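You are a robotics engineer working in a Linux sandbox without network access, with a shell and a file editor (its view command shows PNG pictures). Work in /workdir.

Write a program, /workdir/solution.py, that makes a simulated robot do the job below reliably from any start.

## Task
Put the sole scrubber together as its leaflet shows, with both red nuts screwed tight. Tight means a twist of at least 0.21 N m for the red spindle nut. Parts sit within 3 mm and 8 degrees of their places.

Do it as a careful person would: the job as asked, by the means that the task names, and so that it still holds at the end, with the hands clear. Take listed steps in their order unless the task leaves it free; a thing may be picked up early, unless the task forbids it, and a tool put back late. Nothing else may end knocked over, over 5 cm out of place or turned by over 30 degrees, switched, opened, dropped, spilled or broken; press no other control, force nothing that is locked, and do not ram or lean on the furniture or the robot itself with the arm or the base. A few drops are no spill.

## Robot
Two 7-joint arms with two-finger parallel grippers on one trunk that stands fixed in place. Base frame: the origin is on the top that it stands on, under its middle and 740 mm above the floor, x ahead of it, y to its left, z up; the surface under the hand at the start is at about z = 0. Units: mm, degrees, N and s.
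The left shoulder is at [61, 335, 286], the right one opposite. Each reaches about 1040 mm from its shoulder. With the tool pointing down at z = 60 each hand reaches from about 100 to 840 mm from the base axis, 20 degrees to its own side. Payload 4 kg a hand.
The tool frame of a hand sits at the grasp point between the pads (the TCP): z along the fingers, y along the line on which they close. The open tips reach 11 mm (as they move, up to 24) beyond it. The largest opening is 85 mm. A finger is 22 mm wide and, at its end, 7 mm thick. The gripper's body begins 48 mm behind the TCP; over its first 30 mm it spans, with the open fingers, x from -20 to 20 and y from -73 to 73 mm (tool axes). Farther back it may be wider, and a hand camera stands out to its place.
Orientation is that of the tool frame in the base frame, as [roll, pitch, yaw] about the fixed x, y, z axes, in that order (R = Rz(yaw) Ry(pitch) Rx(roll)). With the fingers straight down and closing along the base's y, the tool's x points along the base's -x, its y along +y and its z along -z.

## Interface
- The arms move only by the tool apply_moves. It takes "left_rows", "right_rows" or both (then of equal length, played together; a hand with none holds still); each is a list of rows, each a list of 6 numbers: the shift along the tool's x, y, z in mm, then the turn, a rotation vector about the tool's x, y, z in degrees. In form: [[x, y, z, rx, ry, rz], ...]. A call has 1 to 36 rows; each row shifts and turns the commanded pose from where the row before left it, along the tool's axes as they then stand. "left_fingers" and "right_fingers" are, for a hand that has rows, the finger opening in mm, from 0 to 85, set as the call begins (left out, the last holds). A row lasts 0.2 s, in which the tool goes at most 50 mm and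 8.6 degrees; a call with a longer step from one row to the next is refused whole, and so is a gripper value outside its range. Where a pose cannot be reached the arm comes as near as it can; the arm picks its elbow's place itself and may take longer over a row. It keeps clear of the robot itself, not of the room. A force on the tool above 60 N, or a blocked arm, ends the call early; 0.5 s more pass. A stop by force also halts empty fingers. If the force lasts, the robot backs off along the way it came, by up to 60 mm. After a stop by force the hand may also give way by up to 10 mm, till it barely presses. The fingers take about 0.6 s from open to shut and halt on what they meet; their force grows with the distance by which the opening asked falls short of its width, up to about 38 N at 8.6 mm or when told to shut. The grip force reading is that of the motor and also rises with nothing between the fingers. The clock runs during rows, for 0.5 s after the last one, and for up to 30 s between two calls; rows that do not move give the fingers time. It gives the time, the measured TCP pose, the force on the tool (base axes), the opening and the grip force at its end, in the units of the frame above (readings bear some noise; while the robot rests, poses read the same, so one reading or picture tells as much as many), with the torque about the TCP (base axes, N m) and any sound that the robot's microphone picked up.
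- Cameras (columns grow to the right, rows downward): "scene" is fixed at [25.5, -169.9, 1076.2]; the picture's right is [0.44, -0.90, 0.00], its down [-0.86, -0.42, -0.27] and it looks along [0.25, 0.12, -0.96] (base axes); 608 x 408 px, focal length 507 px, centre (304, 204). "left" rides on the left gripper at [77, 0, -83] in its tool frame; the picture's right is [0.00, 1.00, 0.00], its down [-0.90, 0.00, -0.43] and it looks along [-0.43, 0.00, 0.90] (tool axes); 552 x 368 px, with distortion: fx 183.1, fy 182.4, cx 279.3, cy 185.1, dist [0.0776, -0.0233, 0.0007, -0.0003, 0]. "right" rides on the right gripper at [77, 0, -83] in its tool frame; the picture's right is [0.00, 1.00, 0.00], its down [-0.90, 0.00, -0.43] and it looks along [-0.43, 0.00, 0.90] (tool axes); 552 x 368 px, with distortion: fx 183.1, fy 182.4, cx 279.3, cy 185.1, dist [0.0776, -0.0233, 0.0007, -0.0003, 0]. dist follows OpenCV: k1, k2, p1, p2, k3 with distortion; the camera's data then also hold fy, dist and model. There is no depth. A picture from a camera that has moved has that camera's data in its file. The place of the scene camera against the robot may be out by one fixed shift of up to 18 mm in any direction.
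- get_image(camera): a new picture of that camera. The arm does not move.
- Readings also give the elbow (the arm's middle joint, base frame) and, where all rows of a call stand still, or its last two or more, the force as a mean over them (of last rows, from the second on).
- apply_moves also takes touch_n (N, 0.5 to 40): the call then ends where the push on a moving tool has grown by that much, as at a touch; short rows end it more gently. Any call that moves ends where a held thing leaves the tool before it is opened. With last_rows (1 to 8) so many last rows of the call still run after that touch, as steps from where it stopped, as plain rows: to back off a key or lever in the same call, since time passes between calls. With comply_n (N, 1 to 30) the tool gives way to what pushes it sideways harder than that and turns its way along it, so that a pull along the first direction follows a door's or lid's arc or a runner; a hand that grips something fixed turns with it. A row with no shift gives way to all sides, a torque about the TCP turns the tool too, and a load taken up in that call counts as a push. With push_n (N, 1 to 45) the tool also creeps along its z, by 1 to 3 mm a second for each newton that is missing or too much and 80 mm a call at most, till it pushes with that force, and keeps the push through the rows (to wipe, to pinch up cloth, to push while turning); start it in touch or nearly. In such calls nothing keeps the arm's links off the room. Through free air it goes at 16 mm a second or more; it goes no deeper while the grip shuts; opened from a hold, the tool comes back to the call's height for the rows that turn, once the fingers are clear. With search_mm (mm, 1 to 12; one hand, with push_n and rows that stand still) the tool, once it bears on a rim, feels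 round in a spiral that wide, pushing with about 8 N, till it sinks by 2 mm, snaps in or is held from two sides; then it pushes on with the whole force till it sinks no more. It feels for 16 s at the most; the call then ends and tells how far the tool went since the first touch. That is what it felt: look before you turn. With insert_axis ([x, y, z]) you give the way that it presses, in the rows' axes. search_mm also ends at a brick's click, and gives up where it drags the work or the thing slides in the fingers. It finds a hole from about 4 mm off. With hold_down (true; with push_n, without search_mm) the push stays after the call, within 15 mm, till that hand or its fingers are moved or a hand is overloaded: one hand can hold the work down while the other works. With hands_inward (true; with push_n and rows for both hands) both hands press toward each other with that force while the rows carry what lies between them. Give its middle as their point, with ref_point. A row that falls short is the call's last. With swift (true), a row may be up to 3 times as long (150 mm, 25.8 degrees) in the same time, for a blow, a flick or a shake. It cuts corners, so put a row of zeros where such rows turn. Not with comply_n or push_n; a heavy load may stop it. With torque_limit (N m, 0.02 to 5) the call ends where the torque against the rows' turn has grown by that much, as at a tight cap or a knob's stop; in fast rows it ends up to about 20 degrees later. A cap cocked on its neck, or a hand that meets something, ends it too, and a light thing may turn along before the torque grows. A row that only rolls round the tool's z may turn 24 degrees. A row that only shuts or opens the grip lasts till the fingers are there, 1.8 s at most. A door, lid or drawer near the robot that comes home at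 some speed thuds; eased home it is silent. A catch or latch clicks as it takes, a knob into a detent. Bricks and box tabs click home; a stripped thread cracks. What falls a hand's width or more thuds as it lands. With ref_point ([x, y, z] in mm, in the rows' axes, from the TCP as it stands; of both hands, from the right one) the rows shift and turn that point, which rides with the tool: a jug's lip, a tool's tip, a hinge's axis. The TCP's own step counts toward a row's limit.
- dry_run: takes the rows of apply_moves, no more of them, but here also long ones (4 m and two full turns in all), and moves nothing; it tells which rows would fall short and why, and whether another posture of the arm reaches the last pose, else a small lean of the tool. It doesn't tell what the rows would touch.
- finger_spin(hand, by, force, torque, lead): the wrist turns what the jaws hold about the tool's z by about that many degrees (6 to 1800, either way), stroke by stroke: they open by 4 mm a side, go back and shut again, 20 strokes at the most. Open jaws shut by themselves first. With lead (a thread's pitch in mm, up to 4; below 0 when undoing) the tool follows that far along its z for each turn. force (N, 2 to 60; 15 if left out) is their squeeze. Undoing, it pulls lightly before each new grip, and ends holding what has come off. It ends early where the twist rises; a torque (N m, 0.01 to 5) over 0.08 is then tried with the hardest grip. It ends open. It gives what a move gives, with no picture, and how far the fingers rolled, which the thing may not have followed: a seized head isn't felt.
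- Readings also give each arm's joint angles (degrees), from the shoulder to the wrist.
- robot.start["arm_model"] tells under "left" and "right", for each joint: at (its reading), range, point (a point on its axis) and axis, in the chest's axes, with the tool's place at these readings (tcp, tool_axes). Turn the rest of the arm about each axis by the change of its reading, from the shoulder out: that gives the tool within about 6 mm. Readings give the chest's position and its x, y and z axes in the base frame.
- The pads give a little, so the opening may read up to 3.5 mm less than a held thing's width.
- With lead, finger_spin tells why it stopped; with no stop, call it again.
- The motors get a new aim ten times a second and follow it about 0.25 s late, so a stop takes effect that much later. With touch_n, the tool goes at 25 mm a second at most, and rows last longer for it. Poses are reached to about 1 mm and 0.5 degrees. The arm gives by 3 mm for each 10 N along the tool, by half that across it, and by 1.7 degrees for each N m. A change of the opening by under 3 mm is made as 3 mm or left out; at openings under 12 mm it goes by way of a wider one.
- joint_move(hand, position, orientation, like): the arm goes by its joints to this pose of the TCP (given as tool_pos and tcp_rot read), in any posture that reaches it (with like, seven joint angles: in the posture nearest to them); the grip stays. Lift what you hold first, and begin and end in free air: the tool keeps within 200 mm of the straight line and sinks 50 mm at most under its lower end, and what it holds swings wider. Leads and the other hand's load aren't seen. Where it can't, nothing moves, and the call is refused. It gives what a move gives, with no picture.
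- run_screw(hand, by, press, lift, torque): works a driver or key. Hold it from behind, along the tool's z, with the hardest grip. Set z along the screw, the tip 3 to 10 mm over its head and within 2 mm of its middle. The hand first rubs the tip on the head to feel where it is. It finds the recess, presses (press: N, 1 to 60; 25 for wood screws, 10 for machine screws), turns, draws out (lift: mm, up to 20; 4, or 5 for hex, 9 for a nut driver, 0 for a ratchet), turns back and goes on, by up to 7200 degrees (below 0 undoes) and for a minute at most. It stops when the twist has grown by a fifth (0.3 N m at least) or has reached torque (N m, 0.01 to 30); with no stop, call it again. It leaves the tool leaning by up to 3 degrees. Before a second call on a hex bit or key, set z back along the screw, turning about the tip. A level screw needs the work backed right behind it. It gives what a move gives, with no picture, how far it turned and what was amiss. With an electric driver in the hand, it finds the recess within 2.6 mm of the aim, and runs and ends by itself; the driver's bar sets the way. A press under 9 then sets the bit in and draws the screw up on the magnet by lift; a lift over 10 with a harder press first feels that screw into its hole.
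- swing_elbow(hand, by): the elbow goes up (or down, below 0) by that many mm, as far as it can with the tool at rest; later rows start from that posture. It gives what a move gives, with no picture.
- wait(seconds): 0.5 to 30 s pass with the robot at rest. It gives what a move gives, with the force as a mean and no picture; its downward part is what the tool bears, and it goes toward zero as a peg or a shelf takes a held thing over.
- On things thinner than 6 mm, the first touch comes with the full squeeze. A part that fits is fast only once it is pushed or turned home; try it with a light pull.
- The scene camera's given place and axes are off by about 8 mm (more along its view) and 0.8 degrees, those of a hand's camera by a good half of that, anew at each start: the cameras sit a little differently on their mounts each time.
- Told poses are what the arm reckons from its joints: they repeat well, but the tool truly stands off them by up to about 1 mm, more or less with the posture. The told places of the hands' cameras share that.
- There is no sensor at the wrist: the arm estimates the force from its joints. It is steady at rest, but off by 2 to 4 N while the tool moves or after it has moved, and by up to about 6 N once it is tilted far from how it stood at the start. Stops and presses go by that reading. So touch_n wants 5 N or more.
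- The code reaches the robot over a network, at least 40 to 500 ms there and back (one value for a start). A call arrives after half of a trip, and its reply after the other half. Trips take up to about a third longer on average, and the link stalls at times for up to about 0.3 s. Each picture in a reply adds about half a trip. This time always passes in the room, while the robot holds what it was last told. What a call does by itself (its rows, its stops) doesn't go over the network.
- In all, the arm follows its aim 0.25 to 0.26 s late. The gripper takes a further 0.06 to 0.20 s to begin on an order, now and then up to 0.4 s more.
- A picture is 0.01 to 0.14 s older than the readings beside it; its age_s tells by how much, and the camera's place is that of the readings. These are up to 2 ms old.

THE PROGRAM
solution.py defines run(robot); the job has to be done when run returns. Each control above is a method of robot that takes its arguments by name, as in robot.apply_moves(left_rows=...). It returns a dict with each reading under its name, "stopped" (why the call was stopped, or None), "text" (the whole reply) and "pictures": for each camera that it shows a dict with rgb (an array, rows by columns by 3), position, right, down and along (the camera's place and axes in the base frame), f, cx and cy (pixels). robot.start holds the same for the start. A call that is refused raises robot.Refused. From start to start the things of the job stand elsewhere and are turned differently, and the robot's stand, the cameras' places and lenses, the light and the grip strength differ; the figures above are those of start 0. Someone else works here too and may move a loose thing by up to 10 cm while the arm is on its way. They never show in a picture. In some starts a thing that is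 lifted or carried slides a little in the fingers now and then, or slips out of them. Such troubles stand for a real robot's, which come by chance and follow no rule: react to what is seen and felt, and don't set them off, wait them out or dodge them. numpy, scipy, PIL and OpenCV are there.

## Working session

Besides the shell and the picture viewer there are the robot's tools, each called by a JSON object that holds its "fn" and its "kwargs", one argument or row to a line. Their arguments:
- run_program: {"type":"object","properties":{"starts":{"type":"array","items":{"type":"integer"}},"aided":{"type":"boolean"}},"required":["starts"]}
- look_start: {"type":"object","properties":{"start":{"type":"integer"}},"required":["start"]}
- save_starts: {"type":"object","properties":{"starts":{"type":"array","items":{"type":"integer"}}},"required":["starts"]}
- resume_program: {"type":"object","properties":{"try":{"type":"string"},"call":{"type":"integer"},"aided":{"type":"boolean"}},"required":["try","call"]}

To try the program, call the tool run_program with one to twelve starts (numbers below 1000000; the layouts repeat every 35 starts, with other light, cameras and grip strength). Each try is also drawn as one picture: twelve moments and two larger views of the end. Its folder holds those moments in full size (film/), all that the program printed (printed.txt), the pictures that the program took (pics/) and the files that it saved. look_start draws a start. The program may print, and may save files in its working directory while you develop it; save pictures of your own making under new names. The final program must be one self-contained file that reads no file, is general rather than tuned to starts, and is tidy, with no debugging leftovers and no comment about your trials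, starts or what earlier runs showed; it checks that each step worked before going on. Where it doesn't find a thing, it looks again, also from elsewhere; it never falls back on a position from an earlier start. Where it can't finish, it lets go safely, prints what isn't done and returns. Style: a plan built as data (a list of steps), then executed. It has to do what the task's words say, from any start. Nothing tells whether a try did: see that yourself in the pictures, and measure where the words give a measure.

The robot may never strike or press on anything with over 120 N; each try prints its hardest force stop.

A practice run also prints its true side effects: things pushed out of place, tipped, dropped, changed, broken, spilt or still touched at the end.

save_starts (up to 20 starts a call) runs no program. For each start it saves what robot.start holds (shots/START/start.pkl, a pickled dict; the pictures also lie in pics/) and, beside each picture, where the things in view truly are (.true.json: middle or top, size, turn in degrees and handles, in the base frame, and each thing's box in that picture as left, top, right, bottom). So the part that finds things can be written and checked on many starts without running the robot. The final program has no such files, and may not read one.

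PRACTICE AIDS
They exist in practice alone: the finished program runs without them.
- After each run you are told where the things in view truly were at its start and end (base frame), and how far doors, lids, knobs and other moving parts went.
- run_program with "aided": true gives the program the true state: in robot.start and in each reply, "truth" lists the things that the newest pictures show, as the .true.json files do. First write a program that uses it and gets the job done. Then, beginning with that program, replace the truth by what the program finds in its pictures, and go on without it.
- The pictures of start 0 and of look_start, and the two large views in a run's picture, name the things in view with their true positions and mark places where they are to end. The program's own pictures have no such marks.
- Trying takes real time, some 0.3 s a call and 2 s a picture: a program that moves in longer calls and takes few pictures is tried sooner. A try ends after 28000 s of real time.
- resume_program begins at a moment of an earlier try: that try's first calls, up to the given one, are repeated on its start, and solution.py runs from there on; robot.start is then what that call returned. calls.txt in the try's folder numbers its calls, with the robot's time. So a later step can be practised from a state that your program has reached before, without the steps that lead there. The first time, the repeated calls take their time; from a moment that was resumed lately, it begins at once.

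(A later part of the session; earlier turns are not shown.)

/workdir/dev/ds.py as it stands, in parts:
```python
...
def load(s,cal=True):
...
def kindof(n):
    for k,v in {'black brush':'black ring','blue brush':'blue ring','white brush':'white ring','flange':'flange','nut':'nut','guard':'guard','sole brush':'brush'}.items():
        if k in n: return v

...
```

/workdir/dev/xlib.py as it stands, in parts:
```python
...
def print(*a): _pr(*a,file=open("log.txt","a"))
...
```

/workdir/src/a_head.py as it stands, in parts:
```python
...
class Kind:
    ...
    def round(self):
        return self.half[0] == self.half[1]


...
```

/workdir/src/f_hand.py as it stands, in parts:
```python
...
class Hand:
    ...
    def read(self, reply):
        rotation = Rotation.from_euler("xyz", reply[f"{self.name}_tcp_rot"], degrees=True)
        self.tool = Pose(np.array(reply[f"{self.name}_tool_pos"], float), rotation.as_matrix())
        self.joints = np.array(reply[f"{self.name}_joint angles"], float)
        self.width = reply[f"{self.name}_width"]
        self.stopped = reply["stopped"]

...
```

View /workdir/runs/014_start8/film.png

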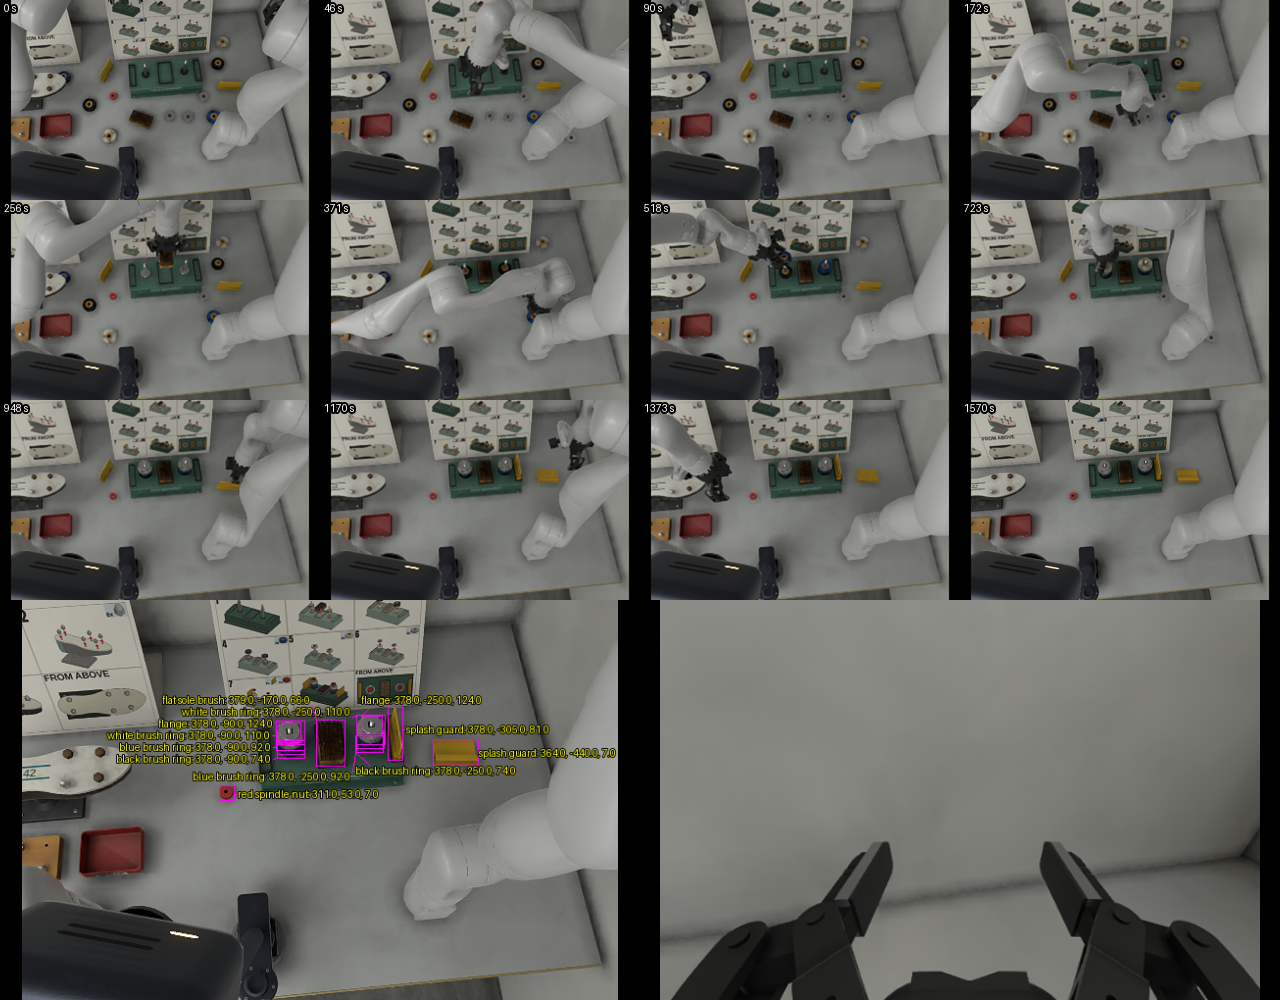

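```bash
cd /workdir && cat dev/ds.py; ls dev; cat runs/014_start8/printed.txt | tail -30; cat > dev/calls.py <<'EOF'
import sys,pickle,numpy as np
np.set_printoptions(precision=1,suppress=True,linewidth=220)
d=sys.argv[1]; a=int(sys.argv[2]); b=int(sys.argv[3]); want=sys.argv[4:] 
f=open(f'/workdir/runs/{d}/rec.pkl','rb'); n=0
while True:
    try: name,kw,r=pickle.load(f)
    except EOFError: break
    if a<=n<=b:
        h=kw.get('hand') or kw.get('camera') or ('left' if 'left_rows' in kw else 'right')
        if isinstance(r,str): print(n,name,h,'REFUSED',np.array(kw.get('position',[])),np.array(kw.get('like',[])))
        elif name=='get_image':
            print(n,'image',h,[(t['name'],t['centre'],t['yaw'],t['tilt']) for t in r.get('truth',[]) if any(w in t['name'] for w in want)])
        else:
            rows=kw.get(h+'_rows'); ex={k:v for k,v in kw.items() if not k.endswith('_rows') and k not in('hand','position','orientation','like')}
            print(n,f"t={r['clock']}",name[:5],h[0],len(rows) if rows else '',ex or '','p',np.array(r[h+'_tool_pos']),'r',np.array(r[h+'_tcp_rot']).round(),'w',r[h+'_width'],'g',r[h+'_grasp_force'],'F',np.array(r[h+'_force']),
                  ('q '+str(np.array(r[h+'_joint angles']).round())+(' goal '+str(np.array(kw['like']).round()) if r['stopped'] else '')) if name=='joint_move' else '',(r['stopped'] or '')[:70],[(t['name'],t['centre'],t['yaw'],t['tilt']) for t in r.get('truth',[]) if any(w in t['name'] for w in want)] or '')
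    n+=1
EOF
python dev/calls.py 014_start8 299 325; python dev/calls.py 014_start8 370 382 guard
```

```text
import pickle,glob,time,sys,os
for f in sorted(glob.glob('/workdir/src/[a-h]_*.py')): exec(compile(open(f).read(),f,'exec'))
np.set_printoptions(precision=2,suppress=True,linewidth=200)
def dbg(*a): print(*a)
def toolpose(r,h): return Pose(np.array(r[h+'_tool_pos'],float),Rotation.from_euler('xyz',r[h+'_tcp_rot'],degrees=True).as_matrix())
def records(d):
    f=open(d+'/rec.pkl','rb')
    while True:
        try: n,kw,r=pickle.load(f)
        except EOFError: return
        if isinstance(r,dict):
            for P in r['pictures'].values(): P['rgb']=cv2.imdecode(P['rgb'],1)
        yield n,kw,r
def load(s,cal=True):
    d=sorted(glob.glob(f'/workdir/runs/01[23]_start{s}'))[-1]; views=[]; T={}
    for n,kw,r in records(d):
        if n=='start': st=r; eyes={h:Eye(r['pictures'][h],toolpose(r,h)) for h in HANDS}
        if not isinstance(r,dict): continue
        if 'left_tool_pos' in r: last=r
        if n=='get_image':
            h=kw['camera']; v=View(eyes[h],r['pictures'][h]['rgb'],toolpose(last,h)); v.hand=h; v.tag='sur' if sum(x.hand==h for x in views)<8 else 'cal'; views.append(v)
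        for t in r.get('truth',[]): T[(t['name'],tuple(t['centre']))]=t
    for h in eyes: eyes[h].balance([v for v in views if v.hand==h and v.tag=='sur'])
    H=None
    if cal:
        fn=f'/workdir/dev/cal{s}.pkl'
        if not os.path.exists(fn):
            H0=spot_housing(views[:8]); out={}
            for h in HANDS:
                H,e=calibrate([v for v in views if v.hand==h and v.tag=='cal'],H0); out[h]=(H.p,H.R,eyes[h].mount.p,eyes[h].mount.R)
            pickle.dump(out,open(fn,'wb'))
        out=pickle.load(open(fn,'rb'))
        for h in HANDS: eyes[h].mount=Pose(*out[h][2:]); H=Pose(*out[h][:2])
    return st,eyes,views,list(T.values()),H

def kindof(n):
    for k,v in {'black brush':'black ring','blue brush':'blue ring','white brush':'white ring','flange':'flange','nut':'nut','guard':'guard','sole brush':'brush'}.items():
        if k in n: return v

def truepose(t):
    k=kindof(t['name']); return Pose.flat(*t['centre'][:2],t['foot_top_z'][0],t['yaw']+(0 if KINDS[k].round else 90))
S0.npy
S1.npy
S10.npy
S11.npy
S12.npy
S13.npy
S14.npy
S15.npy
S16.npy
S17.npy
S18.npy
S19.npy
S2.npy
S3.npy
S4.npy
S5.npy
S6.npy
S7.npy
S8.npy
S9.npy
cal0.pkl
cal1.pkl
cal10.pkl
cal11.pkl
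cal12.pkl
cal13.pkl
cal14.pkl
cal15.pkl
cal16.pkl
cal17.pkl
cal18.pkl
cal19.pkl
cal2.pkl
cal3.pkl
cal4.pkl
cal5.pkl
cal6.pkl
cal7.pkl
cal8.pkl
cal9.pkl
caltruth.py
ds.py
e1.py
e2.py
e3.py
e4.py
e5.py
e6.py
e7.py
e8.py
e9.py
hmodel.py
hmodel2.py
hooks.py
hp.pkl
hp2.pkl
kin.py
leaf.py
mounts.pkl
rec.py
sol0.pkl
sol1.pkl
sol10.pkl
sol11.pkl
sol12.pkl
sol13.pkl
sol14.pkl
sol15.pkl
sol16.pkl
sol17.pkl
sol18.pkl
sol19.pkl
sol2.pkl
sol3.pkl
sol4.pkl
sol5.pkl
sol6.pkl
sol7.pkl
sol8.pkl
sol9.pkl
t_cal.py
t_col.py
t_comp.py
t_cov.py
t_ev.py
t_fl.py
t_geo.py
t_geo2.py
t_h.py
t_hard.py
t_map.py
t_path.py
t_plan.py
t_spot.py
t_sw2.py
t_sw3.py
t_sweep.py
t_tr.py
v0.py
xlib.py
zoom.py
Stopped, as the tool did not arrive: stopped in row 7 (left hand): the force on the tool changed by as much as was asked; the commanded pose now lies on the row's line, as far along as the tool got. Not done: [('mount', 'guard', 1), ('mount', 'nut', -1), ('tighten', 'nut', -1), ('mount', 'nut', 1), ('tighten', 'nut', 1)]
299 image left []
300 t=763.5 joint l   p [ 380.6 -253.7  320.4] r [-175.   -9.  -90.] w 51.6 g 0.0 F [ 1.3 -1.2 -0.3] q [61. 46. -2. 36.  2. 88. 28.]  
301 t=767.6 joint l   p [ 448.2  330.2 1026.3] r [-80.   0. -90.] w 51.6 g 0.0 F [ 1.7 -0.1  3.8] q [  3. -10.   2.  40.   1.  51.  90.]  
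302 t=778.4 joint r   p [  91.4 -485.4  177. ] r [-180.  -30.  164.] w 66.0 g 0.1 F [ 2.1 -0.9 -0.1] q [ -48.   11.    0.  132. -163.  -64.   20.]  
303 image right []
304 t=784.1 apply r 4 {'touch_n': 12, 'right_fingers': 56.0} p [  88.9 -485.    77.4] r [180. -30. 164.] w 56.0 g 0.3 F [ 1.8 -0.7  0.4]   
305 image right []
306 t=788.0 apply r 11 {'touch_n': 8} p [  90.1 -485.9   27.2] r [-180.  -30.  164.] w 56.0 g 0.0 F [ 0.4 -0.8  0.6]   
307 t=789.4 apply r 1 {'right_fingers': 0.0} p [  90.3 -485.7   27.2] r [-180.  -30.  164.] w 39.2 g 30.8 F [ 0.5 -0.7  0.4]   
308 image right []
309 t=791.7 apply r 5  p [  89.6 -485.5  169.5] r [-180.  -30.  164.] w 0.0 g 24.8 F [ 1.6 -0.2 -1.4]  stopped in row 5 (right hand): the held thing left the tool; the comma 
310 t=792.8 apply r 1  p [  89.5 -485.3  176.9] r [-180.  -30.  164.] w 0.0 g 25.0 F [ 1.  -0.4 -1.8]   
311 t=794.6 apply r 1 {'right_fingers': 85.0} p [  89.6 -485.3  176.6] r [-180.  -30.  164.] w 85.2 g 0.1 F [ 1.1 -0.6 -1.7]   
312 joint_move right REFUSED [ 119.6 -485.5  200. ] [ -69.   -11.7   -0.   138.5   -0.    53.2 -111. ]
313 t=797.9 joint r   p [ 113.8 -598.6  174.2] r [-154.   -6.  148.] w 85.2 g 0.0 F [ 1.  -0.6 -1.2] q [ -48.    6.   -0.  138. -137.  -42.  -16.] goal [-59.  -0.  -0. 136. -81.  -5. -45.] stopped (right hand): the arm was blocked (hand on something outside); 
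314 t=800.1 joint r   p [ 118.5 -599.9  168.6] r [-151.   -6.  163.] w 85.2 g 0.0 F [1.4 0.9 0.3] q [ -47.    3.   -0.  145. -125.  -35.  -16.] goal [-83.   1.  -0. 133.  -3.  67.  -6.] stopped (right hand): the force on the tool passed its limit at 62 N ( 
315 joint_move right REFUSED [  59.6 -485.5  200. ] [-90.1 -13.6  -0.  139.7  -0.   53.9  90.1]
316 t=802.6 joint r   p [ 136.8 -604.3  179.8] r [-149.   -0.  168.] w 85.2 g 0.1 F [ 3.1  6.  -1. ] q [ -67.   -2.  -19.  147. -120.  -28.  -16.] goal [-68.  -5.  -0. 142. -63.  10.  37.] stopped (right hand): the arm was blocked (hand on something outside); 
317 t=804.6 joint r   p [ 145.4 -604.8  184.5] r [-148.    0.  171.] w 86.0 g 0.2 F [ 1.2  1.2 -1.1] q [ -94.   -3.  -44.  147. -120.  -24.  -12.] goal [-85.  -9.  -0. 137.  -0.  52. 145.] stopped (right hand): the force on the tool passed its limit at 64 N ( 
318 t=806.0 apply r 1 {'right_fingers': 85.0} p [ 144.5 -603.9  179.9] r [-150.   -0.  172.] w 85.2 g 0.2 F [ 1.1  7.7 -0.4]   
319 t=808.0 apply l 1 {'left_fingers': 85.0} p [ 449.1  330.6 1026.2] r [-80.   0. -90.] w 85.2 g 0.1 F [1.8 1.  2.3]   
320 joint_move right REFUSED [ 420. -200.  300.] [ 19.9  11.1  -0.   95.3  -0.   73.5 150.1]
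321 t=810.4 joint r   p [ 218.9 -626.4  270.3] r [-132.   23.  168.] w 79.2 g 0.1 F [ -7.   33.  -20.3] q [-115.  -28.  -58.  148. -115.   -2.  -37.] goal [-41.   5. -26. 121. -60.  25.  70.] stopped (right hand): the force on the tool passed its limit at 138 N  
322 t=812.2 joint r   p [ 229.6 -625.9  274.9] r [-132.   25.  169.] w 83.6 g 0.0 F [-6.4 14.9  3.4] q [-114.  -28.  -58.  147. -114.   -1.  -39.] goal [  7.  15.  -0.  88.   5.  69. 152.] stopped (right hand): the force on the tool passed its limit at 83 N ( 
323 t=819.9 joint r   p [ 480.  -289.8  280.3] r [180.  15.  90.] w 81.6 g 0.0 F [-0.1  0.4 -1.7] q [14. 19. -2. 90. 15. 75. 70.]  
324 image right []
325 t=822.5 joint r   p [ 309.6 -290.5  270.5] r [180.  20.  85.] w 81.6 g 0.1 F [ 2.  -0.6 -0.1] q [ 23.   2.  -6. 115.  17.  75.  49.]  
370 image right [('splash guard', [424.0, 76.0, 31.0], 61.0, 0), ('splash guard', [306.0, -432.0, 31.0], -7.0, 0)]
371 t=942.1 joint r   p [ 306.1 -431.9  214.1] r [180.   0. -98.] w 51.6 g 0.1 F [ 1.6  1.1 -0.8] q [-17.   1.   6. 124.  -0.  55. -75.]  [('splash guard', [424.0, 76.0, 31.0], 61.0, 0), ('splash guard', [306.0, -432.0, 31.0], -7.0, 0)]
372 image right [('splash guard', [424.0, 76.0, 31.0], 61.0, 0), ('splash guard', [306.0, -432.0, 31.0], -7.0, 0)]
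373 t=948.0 apply r 4 {'touch_n': 12, 'right_fingers': 20.0} p [ 306.8 -432.3  114.3] r [180.   0. -97.] w 20.4 g 0.1 F [-0.9  0.   1.5]   [('splash guard', [424.0, 76.0, 31.0], 61.0, 0), ('splash guard', [306.0, -432.0, 31.0], -7.0, 0)]
374 image right [('splash guard', [424.0, 76.0, 31.0], 61.0, 0), ('splash guard', [306.0, -432.0, 31.0], -7.0, 0)]
375 t=952.0 apply r 11 {'touch_n': 8} p [ 306.8 -431.9   65.1] r [180.   0. -97.] w 20.4 g 0.1 F [0.7 0.2 0.7]   [('splash guard', [424.0, 76.0, 31.0], 61.0, 0), ('splash guard', [306.0, -432.0, 31.0], -7.0, 0)]
376 t=953.3 apply r 1 {'right_fingers': 0.0} p [ 306.8 -431.8   65.1] r [180.   0. -97.] w 4.0 g 27.0 F [0.8 0.2 1.2]   [('splash guard', [424.0, 76.0, 31.0], 61.0, 0), ('splash guard', [306.0, -432.0, 31.0], -7.0, 0)]
377 image right [('splash guard', [424.0, 76.0, 31.0], 61.0, 0), ('splash guard', [306.0, -432.0, 31.0], -7.0, 0)]
378 t=955.4 apply r 5  p [ 307.1 -431.6  169.3] r [180.  -0. -97.] w 0.0 g 21.8 F [ 0.9  1.3 -1.6]  stopped in row 4 (right hand): the held thing left the tool; the comma [('splash guard', [424.0, 76.0, 31.0], 61.0, 0), ('splash guard', [364.0, -440.0, 7.0], 175.0, 99)]
379 t=956.8 apply r 2  p [ 306.9 -431.7  215.3] r [180.  -0. -97.] w 0.0 g 22.0 F [ 0.4  0.1 -0.9]   [('splash guard', [424.0, 76.0, 31.0], 61.0, 0), ('splash guard', [364.0, -440.0, 7.0], 175.0, 99)]
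380 t=958.5 apply r 1 {'right_fingers': 85.0} p [ 306.8 -431.6  214.8] r [180.   0. -97.] w 85.2 g 0.0 F [ 0.5  0.  -1.1]   [('splash guard', [424.0, 76.0, 31.0], 61.0, 0), ('splash guard', [364.0, -440.0, 7.0], 175.0, 99)]
381 t=963.8 joint r   p [ 337.4 -431.4  200.1] r [-180.   -0. -180.] w 85.2 g 0.0 F [-0.2  0.7  0.1] q [ -15.    6.    6.  122.   -1.   52. -158.]  [('splash guard', [424.0, 76.0, 31.0], 61.0, 0), ('splash guard', [364.0, -440.0, 7.0], 175.0, 99)]
382 image right [('splash guard', [424.0, 76.0, 31.0], 61.0, 0), ('splash guard', [364.0, -440.0, 7.0], 175.0, 99)]
```

```bash
cd /workdir && cat runs/014_start1/log.txt | cut -c1-220; echo; cat runs/014_start0/log.txt | cut -c1-200
```

```text
#30 REFUSED joint_move it found no way there; nothing moved
survey {'right': (array([427.57, -20.16,   0.  ]), np.float64(-0.05)), 'left': (array([428.4 , -20.11,   0.  ]), np.float64(-0.05))} missing [] solids 7
== #60 t=129.3 mount flange -1
pick left [215. -14.] yaw 117 lean 0 gap 56.9
  held [215.12 -14.89] 17.5 w 39.1 truth ([273.0, -83.0, 5.0], -71.0, 0)
  hover [ 428.33 -100.11   56.  ] 0 truth ([428.0, -100.0, 184.0], 89.0, 0)
  in: calls 2 foot 76.2
== #75 t=185.6 mount flange 1
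pick left [273. -83.] yaw 120 lean 0 gap 26.5
  held [273.33 -83.25] 19.3 w 39.1 truth ([174.0, -130.0, 5.0], -111.0, 0)
  hover [428.47  59.89  56.  ] 0 truth ([429.0, 60.0, 185.0], -90.0, 0)
  in: calls 2 foot 76.0
== #90 t=219.0 mount brush 0
pick right [ 454. -277.] yaw 241 lean 0 gap 35.3
  held [ 455.58 -277.91] 61.1 w 45.2 truth ([455.0, -278.0, 165.0], 151.0, 0)
  hover [427.57 -20.16  50.  ] 0 truth ([428.0, -20.0, 195.0], 90.0, 0)
  in: calls 2 foot 51.7
== #106 t=259.6 mount black ring -1
pick right [ 596. -358.] yaw 151 lean 0 gap 14.1
  held [ 596.08 -358.16] -10.3 w 54.7 truth ([596.0, -359.0, 159.0], -10.0, 0)
  hover [ 427.5  -100.16   65.  ] 90 truth ([428.0, -100.0, 189.0], 90.0, 0)
  in: calls 2 foot 75.8
== #121 t=294.7 mount black ring 1
pick left [412. 341.] yaw 123 lean -20 gap 14.2
  held [410.45 342.21] 23.3 w 54.1 truth ([411.0, 342.0, 158.0], -157.0, 30)
  route 2
  hover [428.47  59.89  65.  ] 0 truth ([428.0, 60.0, 188.0], 180.0, 30)
!! #163 t=363.8 SETBACK in insert: the part does not go into its seat
  route 2
== #170 t=380.7 mount black ring 1
pick left [410. 342.] yaw 303 lean 40 gap 10.9
  route 2
  held [408.48 346.41] 22.0 w 54.1 truth ([408.0, 344.0, 159.0], -155.0, 45)
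  route 2
#180 REFUSED joint_move it found no way there; nothing moved
  hover [428.47  59.89  65.  ] 180 truth ([428.0, 61.0, 186.0], 3.0, 42)
!! #193 t=440.0 SETBACK in insert: the tool did not arrive: None
  route 2
#196 REFUSED joint_move it found no way there; nothing moved
== #202 t=470.6 mount black ring 1
pick left [408. 346.] yaw 122 lean -20 gap 11.7
  route 2
!! #208 t=493.6 SETBACK in pick: the tool did not arrive: stopped in row 11 (left hand): the force on the tool changed by as much as was asked; the commanded pose now lies on the row's line, as far along as the tool got
== #209 t=495.5 mount black ring 1
pick right [407. 348.] yaw 302 lean 40 gap 5.4
  route 2
search [407.05 347.69   0.  ]
  route 2
!! #225 t=554.3 SETBACK in pick: the black ring was not seen where it lay
== #225 t=554.3 mount black ring 1
search_all
!! #261 t=636.9 SETBACK in mount: no black ring was found within reach
== #261 t=636.9 mount black ring 1
search_all
!! #297 t=728.0 SETBACK in mount: no black ring was found within reach
== #297 t=728.0 mount black ring 1
search_all
!! #333 t=817.5 SETBACK in mount: no black ring was found within reach
== #333 t=817.5 mount black ring 1
search_all
!! #369 t=908.2 SETBACK in mount: no black ring was found within reach

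survey {'right': (array([428.43, -20.18,   0.  ]), np.float64(0.08)), 'left': (array([428.12, -19.99,   0.  ]), np.float64(0.11))} missing [] solids 7
== #58 t=113.5 mount flange -1
pick left [310. 187.] yaw 153 lean 0 gap 28.3
  held [309.6  187.55] 44.3 w 40.0 truth ([310.0, 188.0, 155.0], 133.0, 0)
  hover [428.27 -99.99  56.  ] 0 truth ([428.0, -100.0, 184.0], 89.0, 0)
  in: calls 2 foot 75.9
== #73 t=169.8 mount flange 1
pick left [ 277. -211.] yaw 109 lean 0 gap 19.8
  held [ 276.53 -209.96] 38.4 w 40.0 truth ([265.0, -346.0, 5.0], 140.0, 0)
  hover [427.97  60.01  56.  ] 90 truth ([428.0, 60.0, 183.0], 0.0, 0)
  in: calls 2 foot 76.1
== #88 t=201.5 mount brush 0
pick right [175. 174.] yaw 232 lean 0 gap 50.1
  held [175.98 174.51] 50.9 w 44.7 truth ([175.0, 173.0, 166.0], 141.0, 0)
  hover [428.43 -20.18  50.  ] 0 truth ([427.0, -20.0, 195.0], 91.0, 0)
  in: calls 4 foot 51.1
== #106 t=244.5 mount black ring -1
pick right [ 376. -239.] yaw 230 lean 0 gap 15.2
  held [ 376.21 -239.98] 28.7 w 54.8 truth ([375.0, -239.0, 159.0], 120.0, 0)
  hover [ 428.54 -100.17   65.  ] 0 truth ([428.0, -99.0, 189.0], 91.0, 0)
  in: calls 2 foot 76.0
== #121 t=278.8 mount black ring 1
pick right [160. -18.] yaw 255 lean 0 gap 30.0
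  held [160.8  -18.49] -26.2 w 53.9 truth ([161.0, -18.0, 160.0], 155.0, 0)
  hover [428.33  59.82  65.  ] -90 truth ([429.0, 60.0, 189.0], 91.0, 0)
  in: calls 2 foot 76.3
== #136 t=310.0 mount blue ring -1
pick right [ 400. -371.] yaw 169 lean 0 gap 38.7
  held [ 399.02 -371.53] 30.4 w 54.8 truth ([399.0, -371.0, 159.0], -150.0, 0)
  hover [ 428.54 -100.17   83.  ] 90 truth ([428.0, -100.0, 188.0], -90.0, 0)
  in: calls 2 foot 83.5
== #151 t=342.0 mount blue ring 1
pick left [486. 230.] yaw 168 lean 0 gap 15.8
  route 2
  held [485.52 229.86] 27.2 w 54.8 truth ([486.0, 231.0, 159.0], -63.0, 0)
  hover [427.97  60.01  83.  ] 0 truth ([428.0, 60.0, 188.0], -90.0, 0)
  in: calls 2 foot 84.0
== #168 t=380.7 mount white ring -1
pick left [293. -33.] yaw 151 lean 0 gap 15.4
  held [292.44 -32.59] 20.4 w 54.8 truth ([293.0, -32.0, 159.0], 20.0, 0)
  hover [428.27 -99.99 101.  ] 0 truth ([429.0, -100.0, 188.0], 0.0, 0)
  in: calls 2 foot 101.9
== #183 t=409.6 mount white ring 1
pick left [392. 217.] yaw 159 lean 0 gap 20.5
  held [391.96 217.43] 8.8 w 54.5 truth ([391.0, 218.0, 159.0], -172.0, 0)
  hover [427.97  60.01 101.  ] 0 truth ([429.0, 59.0, 188.0], 180.0, 0)
  in: calls 2 foot 101.5
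== #198 t=438.2 mount flange -1
pick right [213. 321.] yaw 256 lean 0 gap 34.6
  held [214.08 320.71] -33.1 w 40.0 truth ([213.0, 320.0, 155.0], 146.0, 0)
  hover [ 428.54 -100.17  119.  ] -90 truth ([428.0, -100.0, 185.0], 89.0, 0)
  in: calls 2 foot 119.3
== #214 t=474.4 mount flange 1
pick right [ 266. -347.] yaw 60 lean 20 gap 84.6
  held [ 265.3  -346.52] -39.1 w 39.1 truth ([265.0, -346.0, 154.0], 140.0, 0)
#223 REFUSED joint_move it found no way there; nothing moved
#224 REFUSED joint_move it found no way there; nothing moved
#226 REFUSED joint_move it found no way there; nothing moved
!! #226 t=499.3 SETBACK in travel: a move was refused: it found no way there; nothing moved
== #231 t=514.9 mount flange 1
pick left [ 265. -347.] yaw 111 lean 10 gap 63.4
  route 2
  held [ 264.82 -346.51] -39.6 w 39.7 truth ([266.0, -345.0, 154.0], 140.0, 0)
  hover [427.97  60.01 119.  ] 0 truth ([427.0, 61.0, 184.0], 180.0, 0)
  in: calls 2 foot 119.4
== #248 t=556.0 mount guard -1
pick left [422. 327.] yaw 139 lean -10 gap 18.4
  held [420.88 326.31] 139.3 w 4.1 truth ([421.0, 326.0, 181.0], 48.0, 0)
  hover [ 428.38 -154.99   50.  ] 0 truth ([428.0, -155.0, 211.0], -90.0, 0)
  in: calls 8 foot 49.8
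== #269 t=598.4 mount guard 1
pick right [ 525. -307.] yaw 209 lean 10 gap 26.3
#270 REFUSED joint_move it found no way there; nothing moved
  route 2
  held [ 524.32 -308.44] 28.3 w 4.1 truth ([525.0, -307.0, 181.0], 119.0, 0)
  hover [428.25 114.82  50.  ] -180 truth ([428.0, 115.0, 211.0], -89.0, 0)
!! #317 t=683.0 SETBACK in insert: the part does not go into its seat
== #323 t=703.4 mount guard 1
pick right [ 524. -308.] yaw 28 lean 0 gap 43.5
  held [ 525.06 -306.82] 29.8 w 4.1 truth ([524.0, -308.0, 181.0], 119.0, 0)
  hover [428.25 114.82  50.  ] -180 truth ([429.0, 115.0, 210.0], -91.0, 0)
!! #367 t=787.1 SETBACK in insert: the part does not go into its seat
== #373 t=807.2 mount guard 1
pick right [ 525. -307.] yaw 30 lean 20 gap 25.5
  held [ 524.47 -307.68] 30.2 w 4.1 truth ([524.0, -308.0, 181.0], 120.0, 0)
  hover [428.25 114.82  50.  ] -180 truth ([429.0, 115.0, 212.0], -90.0, 0)
  in: calls 2 foot 49.2
== #388 t=839.0 mount nut -1
pick right [ 263. -132.] yaw 220 lean 0 gap 37.9
  held [ 263.51 -132.74] 0.0 w 29.9 truth ([263.0, -133.0, 157.0], 14.0, 0)
  hover [ 428.54 -100.17  128.  ] 0 truth ([428.0, -100.0, 186.0], 14.0, 0)
  in: calls 2 foot 136.1
== #403 t=865.1 tighten nut -1
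  spin False [ 428.2 -100.4  159.9] 935.9
  spin False [ 428.6 -100.   158.7] 995.8
#410 t=1049.7 finger_spin STOP the twist at the wrist rose to the torque asked for []
  spin True [ 428.3 -100.4  157.4] 1049.7
#411 t=1061.1 finger_spin STOP the twist at the wrist rose to the torque asked for []
  spin True [ 428.5 -100.   157.2] 1061.1
== #413 t=1062.2 mount nut 1
pick right [292. 264.] yaw 250 lean 0 gap 34.9
  held [292.85 263.41] 0.0 w 29.9 truth ([293.0, 263.0, 158.0], 159.0, 1)
  hover [428.33  59.82 128.  ] -30 truth ([429.0, 61.0, 187.0], 129.0, 1)
  in: calls 4 foot 135.9
== #430 t=1095.0 tighten nut 1
  spin False [428.5  59.7 159.5] 1163.4
  spin False [428.3  60.  157.6] 1223.3
#437 t=1278.3 finger_spin STOP the twist at the wrist rose to the torque asked for []
  spin True [428.3  59.6 155.7] 1278.3
#438 t=1289.8 finger_spin STOP the twist at the wrist rose to the torque asked for []
  spin True [428.3  59.9 155.3] 1289.8
```

```bash
cd /workdir && cat runs/014_start19/log.txt | cut -c1-200 | grep -v hover; python dev/calls.py 014_start8 161 168 blue
```

```text
survey {'right': (array([ 427.72, -120.35,    0.  ]), np.float64(-0.17)), 'left': (array([ 429.39, -120.4 ,    0.  ]), np.float64(-0.04))} missing [] solids 7
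== #58 t=117.8 mount flange -1
pick left [126. -54.] yaw 104 lean 0 gap 22.3
  held [126.62 -55.13] -6.5 w 39.9 truth ([126.0, -54.0, 155.0], -6.0, 0)
  in: calls 2 foot 75.8
== #73 t=174.0 mount flange 1
pick left [259.  29.] yaw 121 lean 0 gap 40.3
  held [259.7   27.24] 21.5 w 39.3 truth ([259.0, 29.0, 155.0], -159.0, 0)
  in: calls 2 foot 75.7
== #88 t=206.7 mount brush 0
pick right [105. 131.] yaw 257 lean -10 gap 13.4
  held [102.82 131.66] 76.8 w 45.2 truth ([103.0, 131.0, 166.0], -13.0, 1)
  in: calls 2 foot 51.0
== #104 t=245.9 mount black ring -1
pick right [ 533. -475.] yaw 164 lean 0 gap 37.0
  held [ 533.69 -475.12] -26.2 w 54.1 truth ([533.0, -475.0, 159.0], -26.0, 0)
  in: calls 2 foot 76.5
== #119 t=277.6 mount black ring 1
pick right [262. 129.] yaw 248 lean 0 gap 58.8
  held [261.09 129.26] 7.1 w 54.5 truth ([261.0, 129.0, 159.0], 8.0, 0)
  in: calls 2 foot 75.8
== #134 t=308.9 mount blue ring -1
pick right [ 437. -454.] yaw 160 lean 0 gap 28.0
  held [ 437.   -454.33] -19.8 w 54.8 truth ([437.0, -455.0, 159.0], -20.0, 0)
  in: calls 2 foot 83.6
== #149 t=341.4 mount blue ring 1
pick right [471.  84.] yaw 284 lean 0 gap 19.6
  held [471.    84.84] -6.6 w 54.8 truth ([471.0, 85.0, 159.0], 174.0, 0)
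  in: calls 2 foot 83.5
== #164 t=376.8 mount white ring -1
pick left [490. 176.] yaw 161 lean 0 gap 33.9
  route 2
  held [490.26 176.3 ] -38.3 w 54.8 truth ([488.0, 177.0, 159.0], 51.0, 0)
  in: calls 2 foot 101.8
== #181 t=418.6 mount white ring 1
pick left [ 123. -194.] yaw 97 lean 0 gap 17.0
!! #189 t=434.5 SETBACK in pick: the tool did not arrive: None
#194 t=440.1 apply_moves STOP None ['heard: thud']
== #195 t=440.9 mount white ring 1
pick left [ 122. -196.] yaw 346 lean 0 gap 16.3
  held [ 122.07 -194.41] 41.9 w 54.1 truth ([122.0, -194.0, 159.0], -48.0, 0)
  in: calls 2 foot 101.5
== #210 t=476.8 mount flange -1
pick right [ 388. -337.] yaw 134 lean 0 gap 15.8
  held [ 387.11 -336.71] 14.6 w 39.6 truth ([321.0, -432.0, 5.0], -88.0, 0)
  in: calls 2 foot 119.4
== #226 t=515.0 mount flange 1
pick right [ 320. -432.] yaw 162 lean 0 gap 84.8
  held [ 320.65 -432.4 ] 1.6 w 39.9 truth ([321.0, -433.0, 155.0], -88.0, 0)
  in: calls 2 foot 119.3
== #241 t=543.3 mount guard -1
pick right [ 288. -169.] yaw 248 lean 0 gap 41.4
  held [ 287.27 -169.24] 67.5 w 4.0 truth ([287.0, -168.0, 181.0], -22.0, 0)
  in: calls 2 foot 50.3
== #256 t=573.6 mount guard 1
pick right [ 131. -413.] yaw 173 lean -40 gap 40.8
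  held [ 131.89 -413.54] 174.2 w 4.0 truth ([132.0, -414.0, 182.0], -96.0, 0)
  route 2
  in: calls 2 foot 49.9
== #272 t=606.9 mount nut -1
pick right [ 474. -372.] yaw 160 lean 0 gap 18.2
  held [ 474.11 -372.25] 0.0 w 30.0 truth ([474.0, -372.0, 158.0], 131.0, 1)
  in: calls 2 foot 135.4
== #287 t=633.8 tighten nut -1
  spin False [ 428.6 -200.3  161. ] 704.5
  spin False [ 428.3 -200.2  158.2] 763.8
#294 t=817.6 finger_spin STOP the twist at the wrist rose to the torque asked for []
  spin True [ 427.9 -200.   156.8] 817.6
#295 t=829.2 finger_spin STOP the twist at the wrist rose to the torque asked for []
  spin True [ 427.9 -200.1  156.5] 829.2
== #297 t=830.3 mount nut 1
pick right [307. -78.] yaw 340 lean 0 gap 17.0
  held [305.29 -78.46] 0.0 w 29.0 truth ([306.0, -79.0, 157.0], 118.0, 0)
  in: calls 2 foot 135.9
== #312 t=869.6 tighten nut 1
  spin False [427.7 -40.2 160.7] 939.4
  spin False [428.3 -39.9 159.4] 1011.5
#319 t=1051.2 finger_spin STOP the twist at the wrist rose to the torque asked for []
  spin True [428.1 -40.1 158.5] 1051.2
#320 t=1062.8 finger_spin STOP the twist at the wrist rose to the torque asked for []
  spin True [428.1 -40.1 158.2] 1062.8
161 image left [('blue brush ring', [417.0, 260.0, 9.0], -51.0, 0), ('blue brush ring', [378.0, -250.0, 92.0], -89.0, 0)]
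162 t=406.9 joint l   p [417.1 259.4 174.6] r [180.  10. -32.] w 66.0 g 0.0 F [ 1.8 -2.2  0.1] q [ 13.  23.  -0. 105.   4.  62.  16.]  [('blue brush ring', [417.0, 260.0, 9.0], -51.0, 0), ('blue brush ring', [378.0, -250.0, 92.0], -89.0, 0)]
163 image left [('blue brush ring', [417.0, 260.0, 9.0], -51.0, 0), ('blue brush ring', [378.0, -250.0, 92.0], -89.0, 0)]
164 t=412.7 apply l 4 {'touch_n': 12, 'left_fingers': 71.0} p [417.5 260.   74.5] r [180.  10. -32.] w 70.8 g 0.2 F [ 0.3 -1.1  0.9]   [('blue brush ring', [417.0, 260.0, 9.0], -51.0, 0), ('blue brush ring', [378.0, -250.0, 92.0], -89.0, 0)]
165 image left [('blue brush ring', [417.0, 260.0, 9.0], -51.0, 0), ('blue brush ring', [378.0, -250.0, 92.0], -89.0, 0)]
166 t=416.5 apply l 11 {'touch_n': 8} p [416.4 260.1  39.1] r [180.  10. -32.] w 70.8 g 0.1 F [ 0.8 -1.2  2. ]  stopped in row 10 (left hand): the force on the tool changed by as muc [('blue brush ring', [417.0, 260.0, 9.0], -51.0, 0), ('blue brush ring', [378.0, -250.0, 92.0], -89.0, 0)]
167 t=418.2 apply l 5  p [417.4 260.1 174.7] r [180.  10. -32.] w 70.8 g 0.0 F [ 1.2 -1.8 -1.7]   [('blue brush ring', [417.0, 260.0, 9.0], -51.0, 0), ('blue brush ring', [378.0, -250.0, 92.0], -89.0, 0)]
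168 t=424.8 joint l   p [ 448.4  330.  1026.3] r [-80.  -0. -90.] w 70.8 g 0.1 F [0.9 0.  3.5] q [  2. -10.   1.  40.  -0.  50.  90.]  [('blue brush ring', [417.0, 260.0, 9.0], -51.0, 0), ('blue brush ring', [378.0, -250.0, 92.0], -89.0, 0)]
```

```bash
cd /workdir && python dev/calls.py 014_start1 121 135 black; cat > dev/pics.py <<'EOF'
import sys,pickle,numpy as np,cv2
d=sys.argv[1]; cols=int(sys.argv[2]); scale=float(sys.argv[3]); want=[int(a) for a in sys.argv[4:]]
f=open(f'/workdir/runs/{d}/rec.pkl','rb'); n=0; ims={}
while True:
    try: name,kw,r=pickle.load(f)
    except EOFError: break
    if n in want and isinstance(r,dict) and r['pictures']:
        c=kw.get('camera') or list(r['pictures'])[0]
        im=cv2.imdecode(r['pictures'][c]['rgb'],1)[...,::-1].copy(); im=cv2.resize(im,(int(552*scale),int(368*scale)),interpolation=cv2.INTER_CUBIC)
        cv2.putText(im,f'{n} {c}',(4,16),0,0.55,(0,255,255),2); ims[n]=im
    n+=1
L=[ims[n] for n in want if n in ims]
while len(L)%cols: L.append(np.zeros_like(L[0]))
cv2.imwrite('/workdir/viz/p.png',np.vstack([np.hstack(L[i:i+cols]) for i in range(0,len(L),cols)]))
EOF
python dev/pics.py 014_start1 2 1.2 123 125 128 132
```

```text
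121 image right [('black brush ring', [411.0, 341.0, 9.0], -156.0, 0), ('black brush ring', [428.0, -101.0, 74.0], 90.0, 0)]
122 t=299.7 joint r   p [ 448.2 -330.5 1026.3] r [80.  0. 90.] w 66.3 g 0.0 F [ 2.3  0.3 -0.5] q [  3. -10.   2.  40.   1.  50.  90.]  [('black brush ring', [411.0, 341.0, 9.0], -156.0, 0), ('black brush ring', [428.0, -101.0, 74.0], 90.0, 0)]
123 t=304.1 joint l   p [412.6 340.5 175.6] r [-180.   20.  -57.] w 51.3 g 0.1 F [0.7 0.5 1.6] q [ 10.  25.  -1. 105.  16.  65.  37.]  [('black brush ring', [411.0, 341.0, 9.0], -156.0, 0), ('black brush ring', [428.0, -101.0, 74.0], 90.0, 0)]
124 image left [('black brush ring', [411.0, 341.0, 9.0], -156.0, 0), ('black brush ring', [428.0, -101.0, 74.0], 90.0, 0)]
125 t=310.0 apply l 4 {'touch_n': 12, 'left_fingers': 71.0} p [411.6 340.9  75.5] r [-180.   20.  -57.] w 71.1 g 0.1 F [-1.6  0.3  2.4]   [('black brush ring', [411.0, 341.0, 9.0], -156.0, 0), ('black brush ring', [428.0, -101.0, 74.0], 90.0, 0)]
126 image left [('black brush ring', [411.0, 341.0, 9.0], -156.0, 0), ('black brush ring', [428.0, -101.0, 74.0], 90.0, 0)]
127 t=313.9 apply l 11 {'touch_n': 8} p [411.5 341.1  25. ] r [-180.   20.  -57.] w 71.1 g 0.2 F [-1.8  0.2  2.2]   [('black brush ring', [411.0, 341.0, 9.0], -156.0, 0), ('black brush ring', [428.0, -101.0, 74.0], 90.0, 0)]
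128 t=315.6 apply l 1 {'left_fingers': 0.0} p [411.7 340.8  25.5] r [-180.   20.  -57.] w 54.1 g 29.1 F [-1.6  0.1  1.6]   [('black brush ring', [411.0, 342.0, 9.0], -156.0, 0), ('black brush ring', [428.0, -101.0, 74.0], 90.0, 0)]
129 image left [('black brush ring', [411.0, 342.0, 9.0], -156.0, 0), ('black brush ring', [428.0, -101.0, 74.0], 90.0, 0)]
130 t=317.8 apply l 5  p [411.6 340.6 175.2] r [-180.   20.  -57.] w 54.1 g 28.3 F [-0.4  1.2 -0.5]   [('black brush ring', [411.0, 342.0, 158.0], -157.0, 30), ('black brush ring', [428.0, -101.0, 74.0], 90.0, 0)]
131 t=320.7 joint l   p [497.1  -9.4 368.9] r [-166.   -0.  -78.] w 54.1 g 28.9 F [ 0.1 -0.1 -1.3] q [43. 27. -2. 62. 13. 83. 32.]  [('black brush ring', [502.0, -13.0, 352.0], -175.0, 52), ('black brush ring', [428.0, -101.0, 74.0], 90.0, 0)]
132 t=322.3 joint l   p [428.7  58.3 205.1] r [180.  20. -80.] w 54.1 g 28.8 F [-0.5  0.   0.4] q [43. 37. -2. 77. 13. 83. 32.]  [('black brush ring', [428.0, 60.0, 188.0], 180.0, 30), ('black brush ring', [428.0, -101.0, 74.0], 90.0, 0)]
133 image left [('black brush ring', [428.0, 60.0, 188.0], 180.0, 30), ('black brush ring', [428.0, -101.0, 74.0], 90.0, 0)]
134 t=324.7 apply l 2 {'touch_n': 20} p [429.6  57.7 174. ] r [-180.   20.  -80.] w 54.1 g 28.8 F [-1.1 -0.1  2.2]   [('black brush ring', [429.0, 59.0, 157.0], 180.0, 30), ('black brush ring', [428.0, -101.0, 74.0], 90.0, 0)]
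135 t=326.1 apply l 36 {'touch_n': 6} p [429.4  58.3 173.3] r [180.  20. -80.] w 54.1 g 28.5 F [-1.2  0.1  3. ]  stopped in row 3 (left hand): the force on the tool changed by as much [('black brush ring', [429.0, 60.0, 156.0], 180.0, 30), ('black brush ring', [428.0, -101.0, 74.0], 90.0, 0)]Traceback (most recent call last):
  File "/workdir/dev/pics.py", line 14, in <module>
    cv2.imwrite('/workdir/viz/p.png',np.vstack([np.hstack(L[i:i+cols]) for i in range(0,len(L),cols)]))
                                     ~~~~~~~~~^^^^^^^^^^^^^^^^^^^^^^^^^^^^^^^^^^^^^^^^^^^^^^^^^^^^^^^^
    return _nx.concatenate(arrs, 0, dtype=dtype, casting=casting)
           ~~~~~~~~~~~~~~~^^^^^^^^^^^^^^^^^^^^^^^^^^^^^^^^^^^^^^^
ValueError: need at least one array to concatenate
```

View /workdir/viz/p.png

```text
The path /workdir/viz/p.png does not exist. Please provide a valid path.
```

```bash
cd /workdir && python dev/pics.py 014_start1 2 1.2 124 126 129 133
```

```text
(no output)
```

View /workdir/viz/p.png

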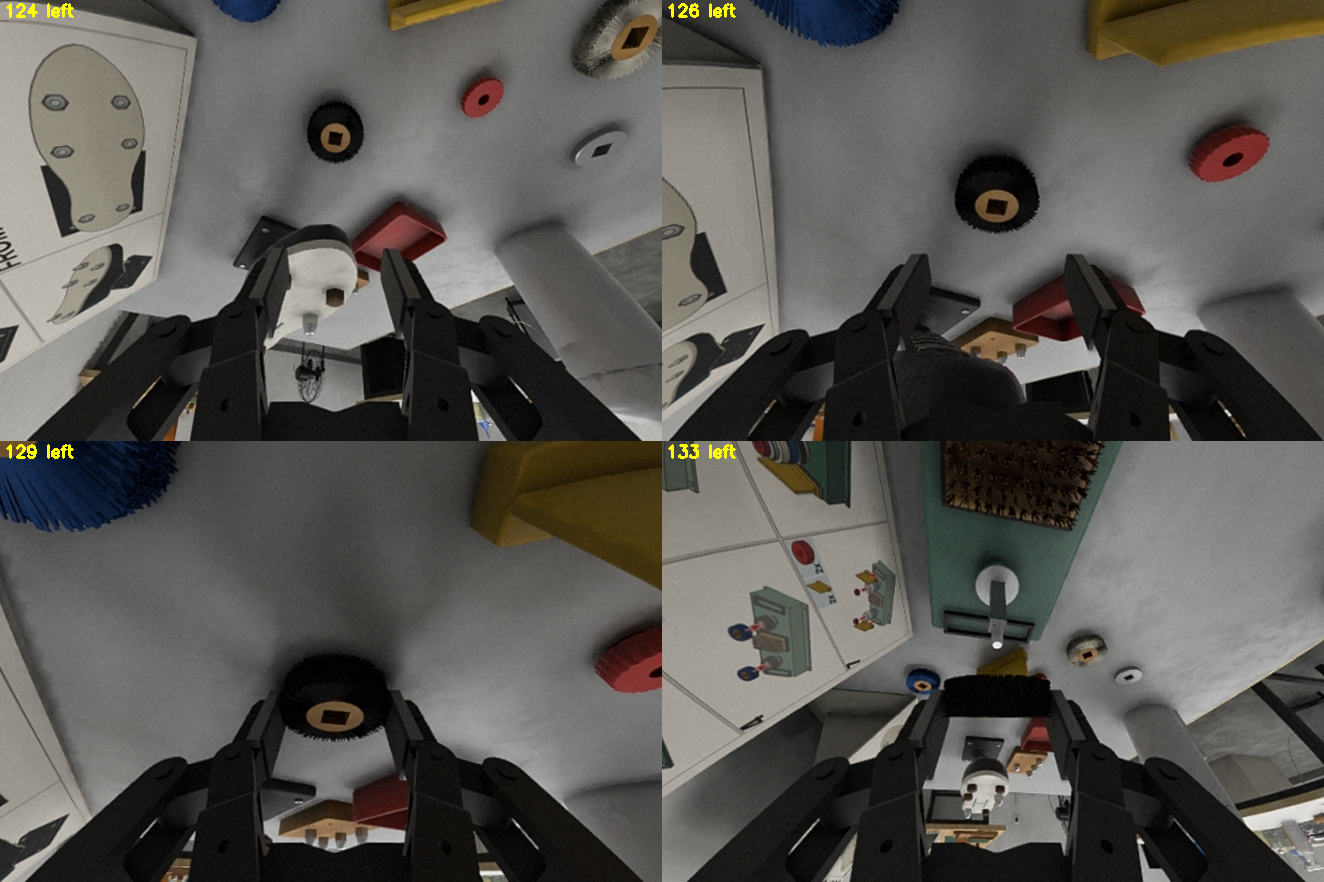

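```bash
cd /workdir && cat > dev/t1.py <<'EOF'
exec(open('/workdir/dev/ds.py').read())
for s in (1,8,0,13):
    st,eyes,views,T,H=load(s)
    print(s,H.p)
    for t in T:
        if not kindof(t['name']): print('   ',{k:v for k,v in t.items() if k not in('box','boxes')})
EOF
python dev/t1.py | cut -c1-260 | head -60; cat dev/t_map.py
```

```text
1 [428.47 -20.21   0.  ]
    {'name': 'scrubber leaflet', 'centre': [627.0, -25.0, 133.0], 'size': [420.0, 193.0, 265.0], 'yaw': -89.0, 'tilt': 0, 'foot_top_z': [0.0, 265.0]}
    {'name': 'worn stud', 'centre': [412.0, 420.0, 133.0], 'size': [16.0, 18.0, 17.0], 'yaw': -90.0, 'tilt': 0, 'foot_top_z': [124.0, 141.0]}
    {'name': 'worn stud', 'centre': [360.0, 420.0, 133.0], 'size': [16.0, 18.0, 17.0], 'yaw': -90.0, 'tilt': 0, 'foot_top_z': [124.0, 141.0]}
8 [ 377.74 -170.25    0.  ]
    {'name': 'scrubber leaflet', 'centre': [582.0, -170.0, 133.0], 'size': [420.0, 193.0, 265.0], 'yaw': -90.0, 'tilt': 0, 'foot_top_z': [0.0, 265.0]}
    {'name': 'worn stud', 'centre': [362.0, 270.0, 133.0], 'size': [16.0, 18.0, 17.0], 'yaw': -90.0, 'tilt': 0, 'foot_top_z': [124.0, 141.0]}
    {'name': 'worn stud', 'centre': [310.0, 270.0, 133.0], 'size': [16.0, 18.0, 17.0], 'yaw': -90.0, 'tilt': 0, 'foot_top_z': [124.0, 141.0]}
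    {'name': 'worn stud', 'centre': [364.0, 330.0, 133.0], 'size': [16.0, 18.0, 17.0], 'yaw': -90.0, 'tilt': 0, 'foot_top_z': [124.0, 141.0]}
    {'name': 'stud', 'centre': [302.0, 330.0, 136.0], 'size': [16.0, 18.0, 24.0], 'yaw': -90.0, 'tilt': 0, 'foot_top_z': [124.0, 148.0]}
0 [428.17 -19.94   0.  ]
    {'name': 'scrubber leaflet', 'centre': [630.0, -35.0, 133.0], 'size': [420.0, 193.0, 265.0], 'yaw': -90.0, 'tilt': 0, 'foot_top_z': [0.0, 265.0]}
    {'name': 'worn stud', 'centre': [412.0, 420.0, 133.0], 'size': [16.0, 18.0, 17.0], 'yaw': -90.0, 'tilt': 0, 'foot_top_z': [124.0, 141.0]}
    {'name': 'worn stud', 'centre': [360.0, 420.0, 133.0], 'size': [16.0, 18.0, 17.0], 'yaw': -90.0, 'tilt': 0, 'foot_top_z': [124.0, 141.0]}
13 [427.99  28.63   0.  ]
    {'name': 'worn stud', 'centre': [412.0, 470.0, 133.0], 'size': [16.0, 18.0, 17.0], 'yaw': -90.0, 'tilt': 0, 'foot_top_z': [124.0, 141.0]}
    {'name': 'scrubber leaflet', 'centre': [626.0, -15.0, 133.0], 'size': [420.0, 193.0, 265.0], 'yaw': -90.0, 'tilt': 0, 'foot_top_z': [0.0, 265.0]}
    {'name': 'worn stud', 'centre': [360.0, 470.0, 133.0], 'size': [16.0, 18.0, 17.0], 'yaw': -90.0, 'tilt': 0, 'foot_top_z': [124.0, 141.0]}
exec(open('dev/ds.py').read())
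xs,ys=np.arange(-40,840,4.),np.arange(-640,640,4.); zs=np.arange(0,280,6.); ims=[]
def known_of(T,H):
    K=[part_solid(kindof(t['name']),truepose(t)) for t in T if kindof(t['name'])]
    K+=[Solid.box(H,HOUSING_HALF,57)]+[Solid.column(H([0,s*80,0]),8,143) for s in(-1,1)]+[Solid.column(np.array([61,s*335]),50,700) for s in (-1,1)]+[Solid.column(np.array([0,0]),62,1100)]
    return K
if __name__=='__main__':
  for s in map(int,sys.argv[1:]):
    st,eyes,views,T,H=load(s)
    S=np.load(f'dev/S{s}.npy').astype(np.float32); z=zs[S.argmax(0)]; c=S.max(0)
    sweep_heights=lambda *a: level_grid(xs,ys,z)[(c>.25)&(xs[:,None]>=60)]
    K=known_of(T,H); sol=map_bench(views,K); pickle.dump([vars(x) for x in sol],open(f'dev/sol{s}.pkl','wb'))
    im=cv2.applyColorMap((z*255/280).astype(np.uint8),cv2.COLORMAP_TURBO); im[c<.25]=0; im//=2
    im=cv2.resize(im[::-1,::-1],None,fx=1.1,fy=1.1,interpolation=0); px=lambda p:np.round(np.c_[(638-p[:,1]),(838-p[:,0])]*1.1/4).astype(np.int32)
    for x in K: cv2.polylines(im,[px(x.corners)],True,(0,255,0))
    for x in sol:
        cv2.polylines(im,[px(x.corners)],True,(255,255,255)); m=x.corners.mean(0); cv2.putText(im,'%d'%(x.top+m@x.slope),tuple(map(int,px(m[None])[0])),0,.35,(0,255,255))
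    for t in T:
        if 'leaflet' in t['name']: cv2.polylines(im,[px(Solid.box(Pose.flat(*t['centre'][:2],0,t['yaw']),np.array(t['size'][:2])/2,0).corners)],True,(0,0,255))
    print(s,[(np.round(x.slope,2).tolist()) for x in sol if x.slope.any()],[np.round(x.distance(H.p[None])[0]) for x in sol if x.top==3000],'toe',np.round(min(x.distance(H([[-42,365,125.]]))[0] for x in sol)))
    cv2.putText(im,str(s),(5,15),0,.5,(255,255,255)); ims.append(im)
  cv2.imwrite('viz/m1.png',np.vstack([np.hstack(ims[i:i+4]) for i in range(0,len(ims),4)]))
```

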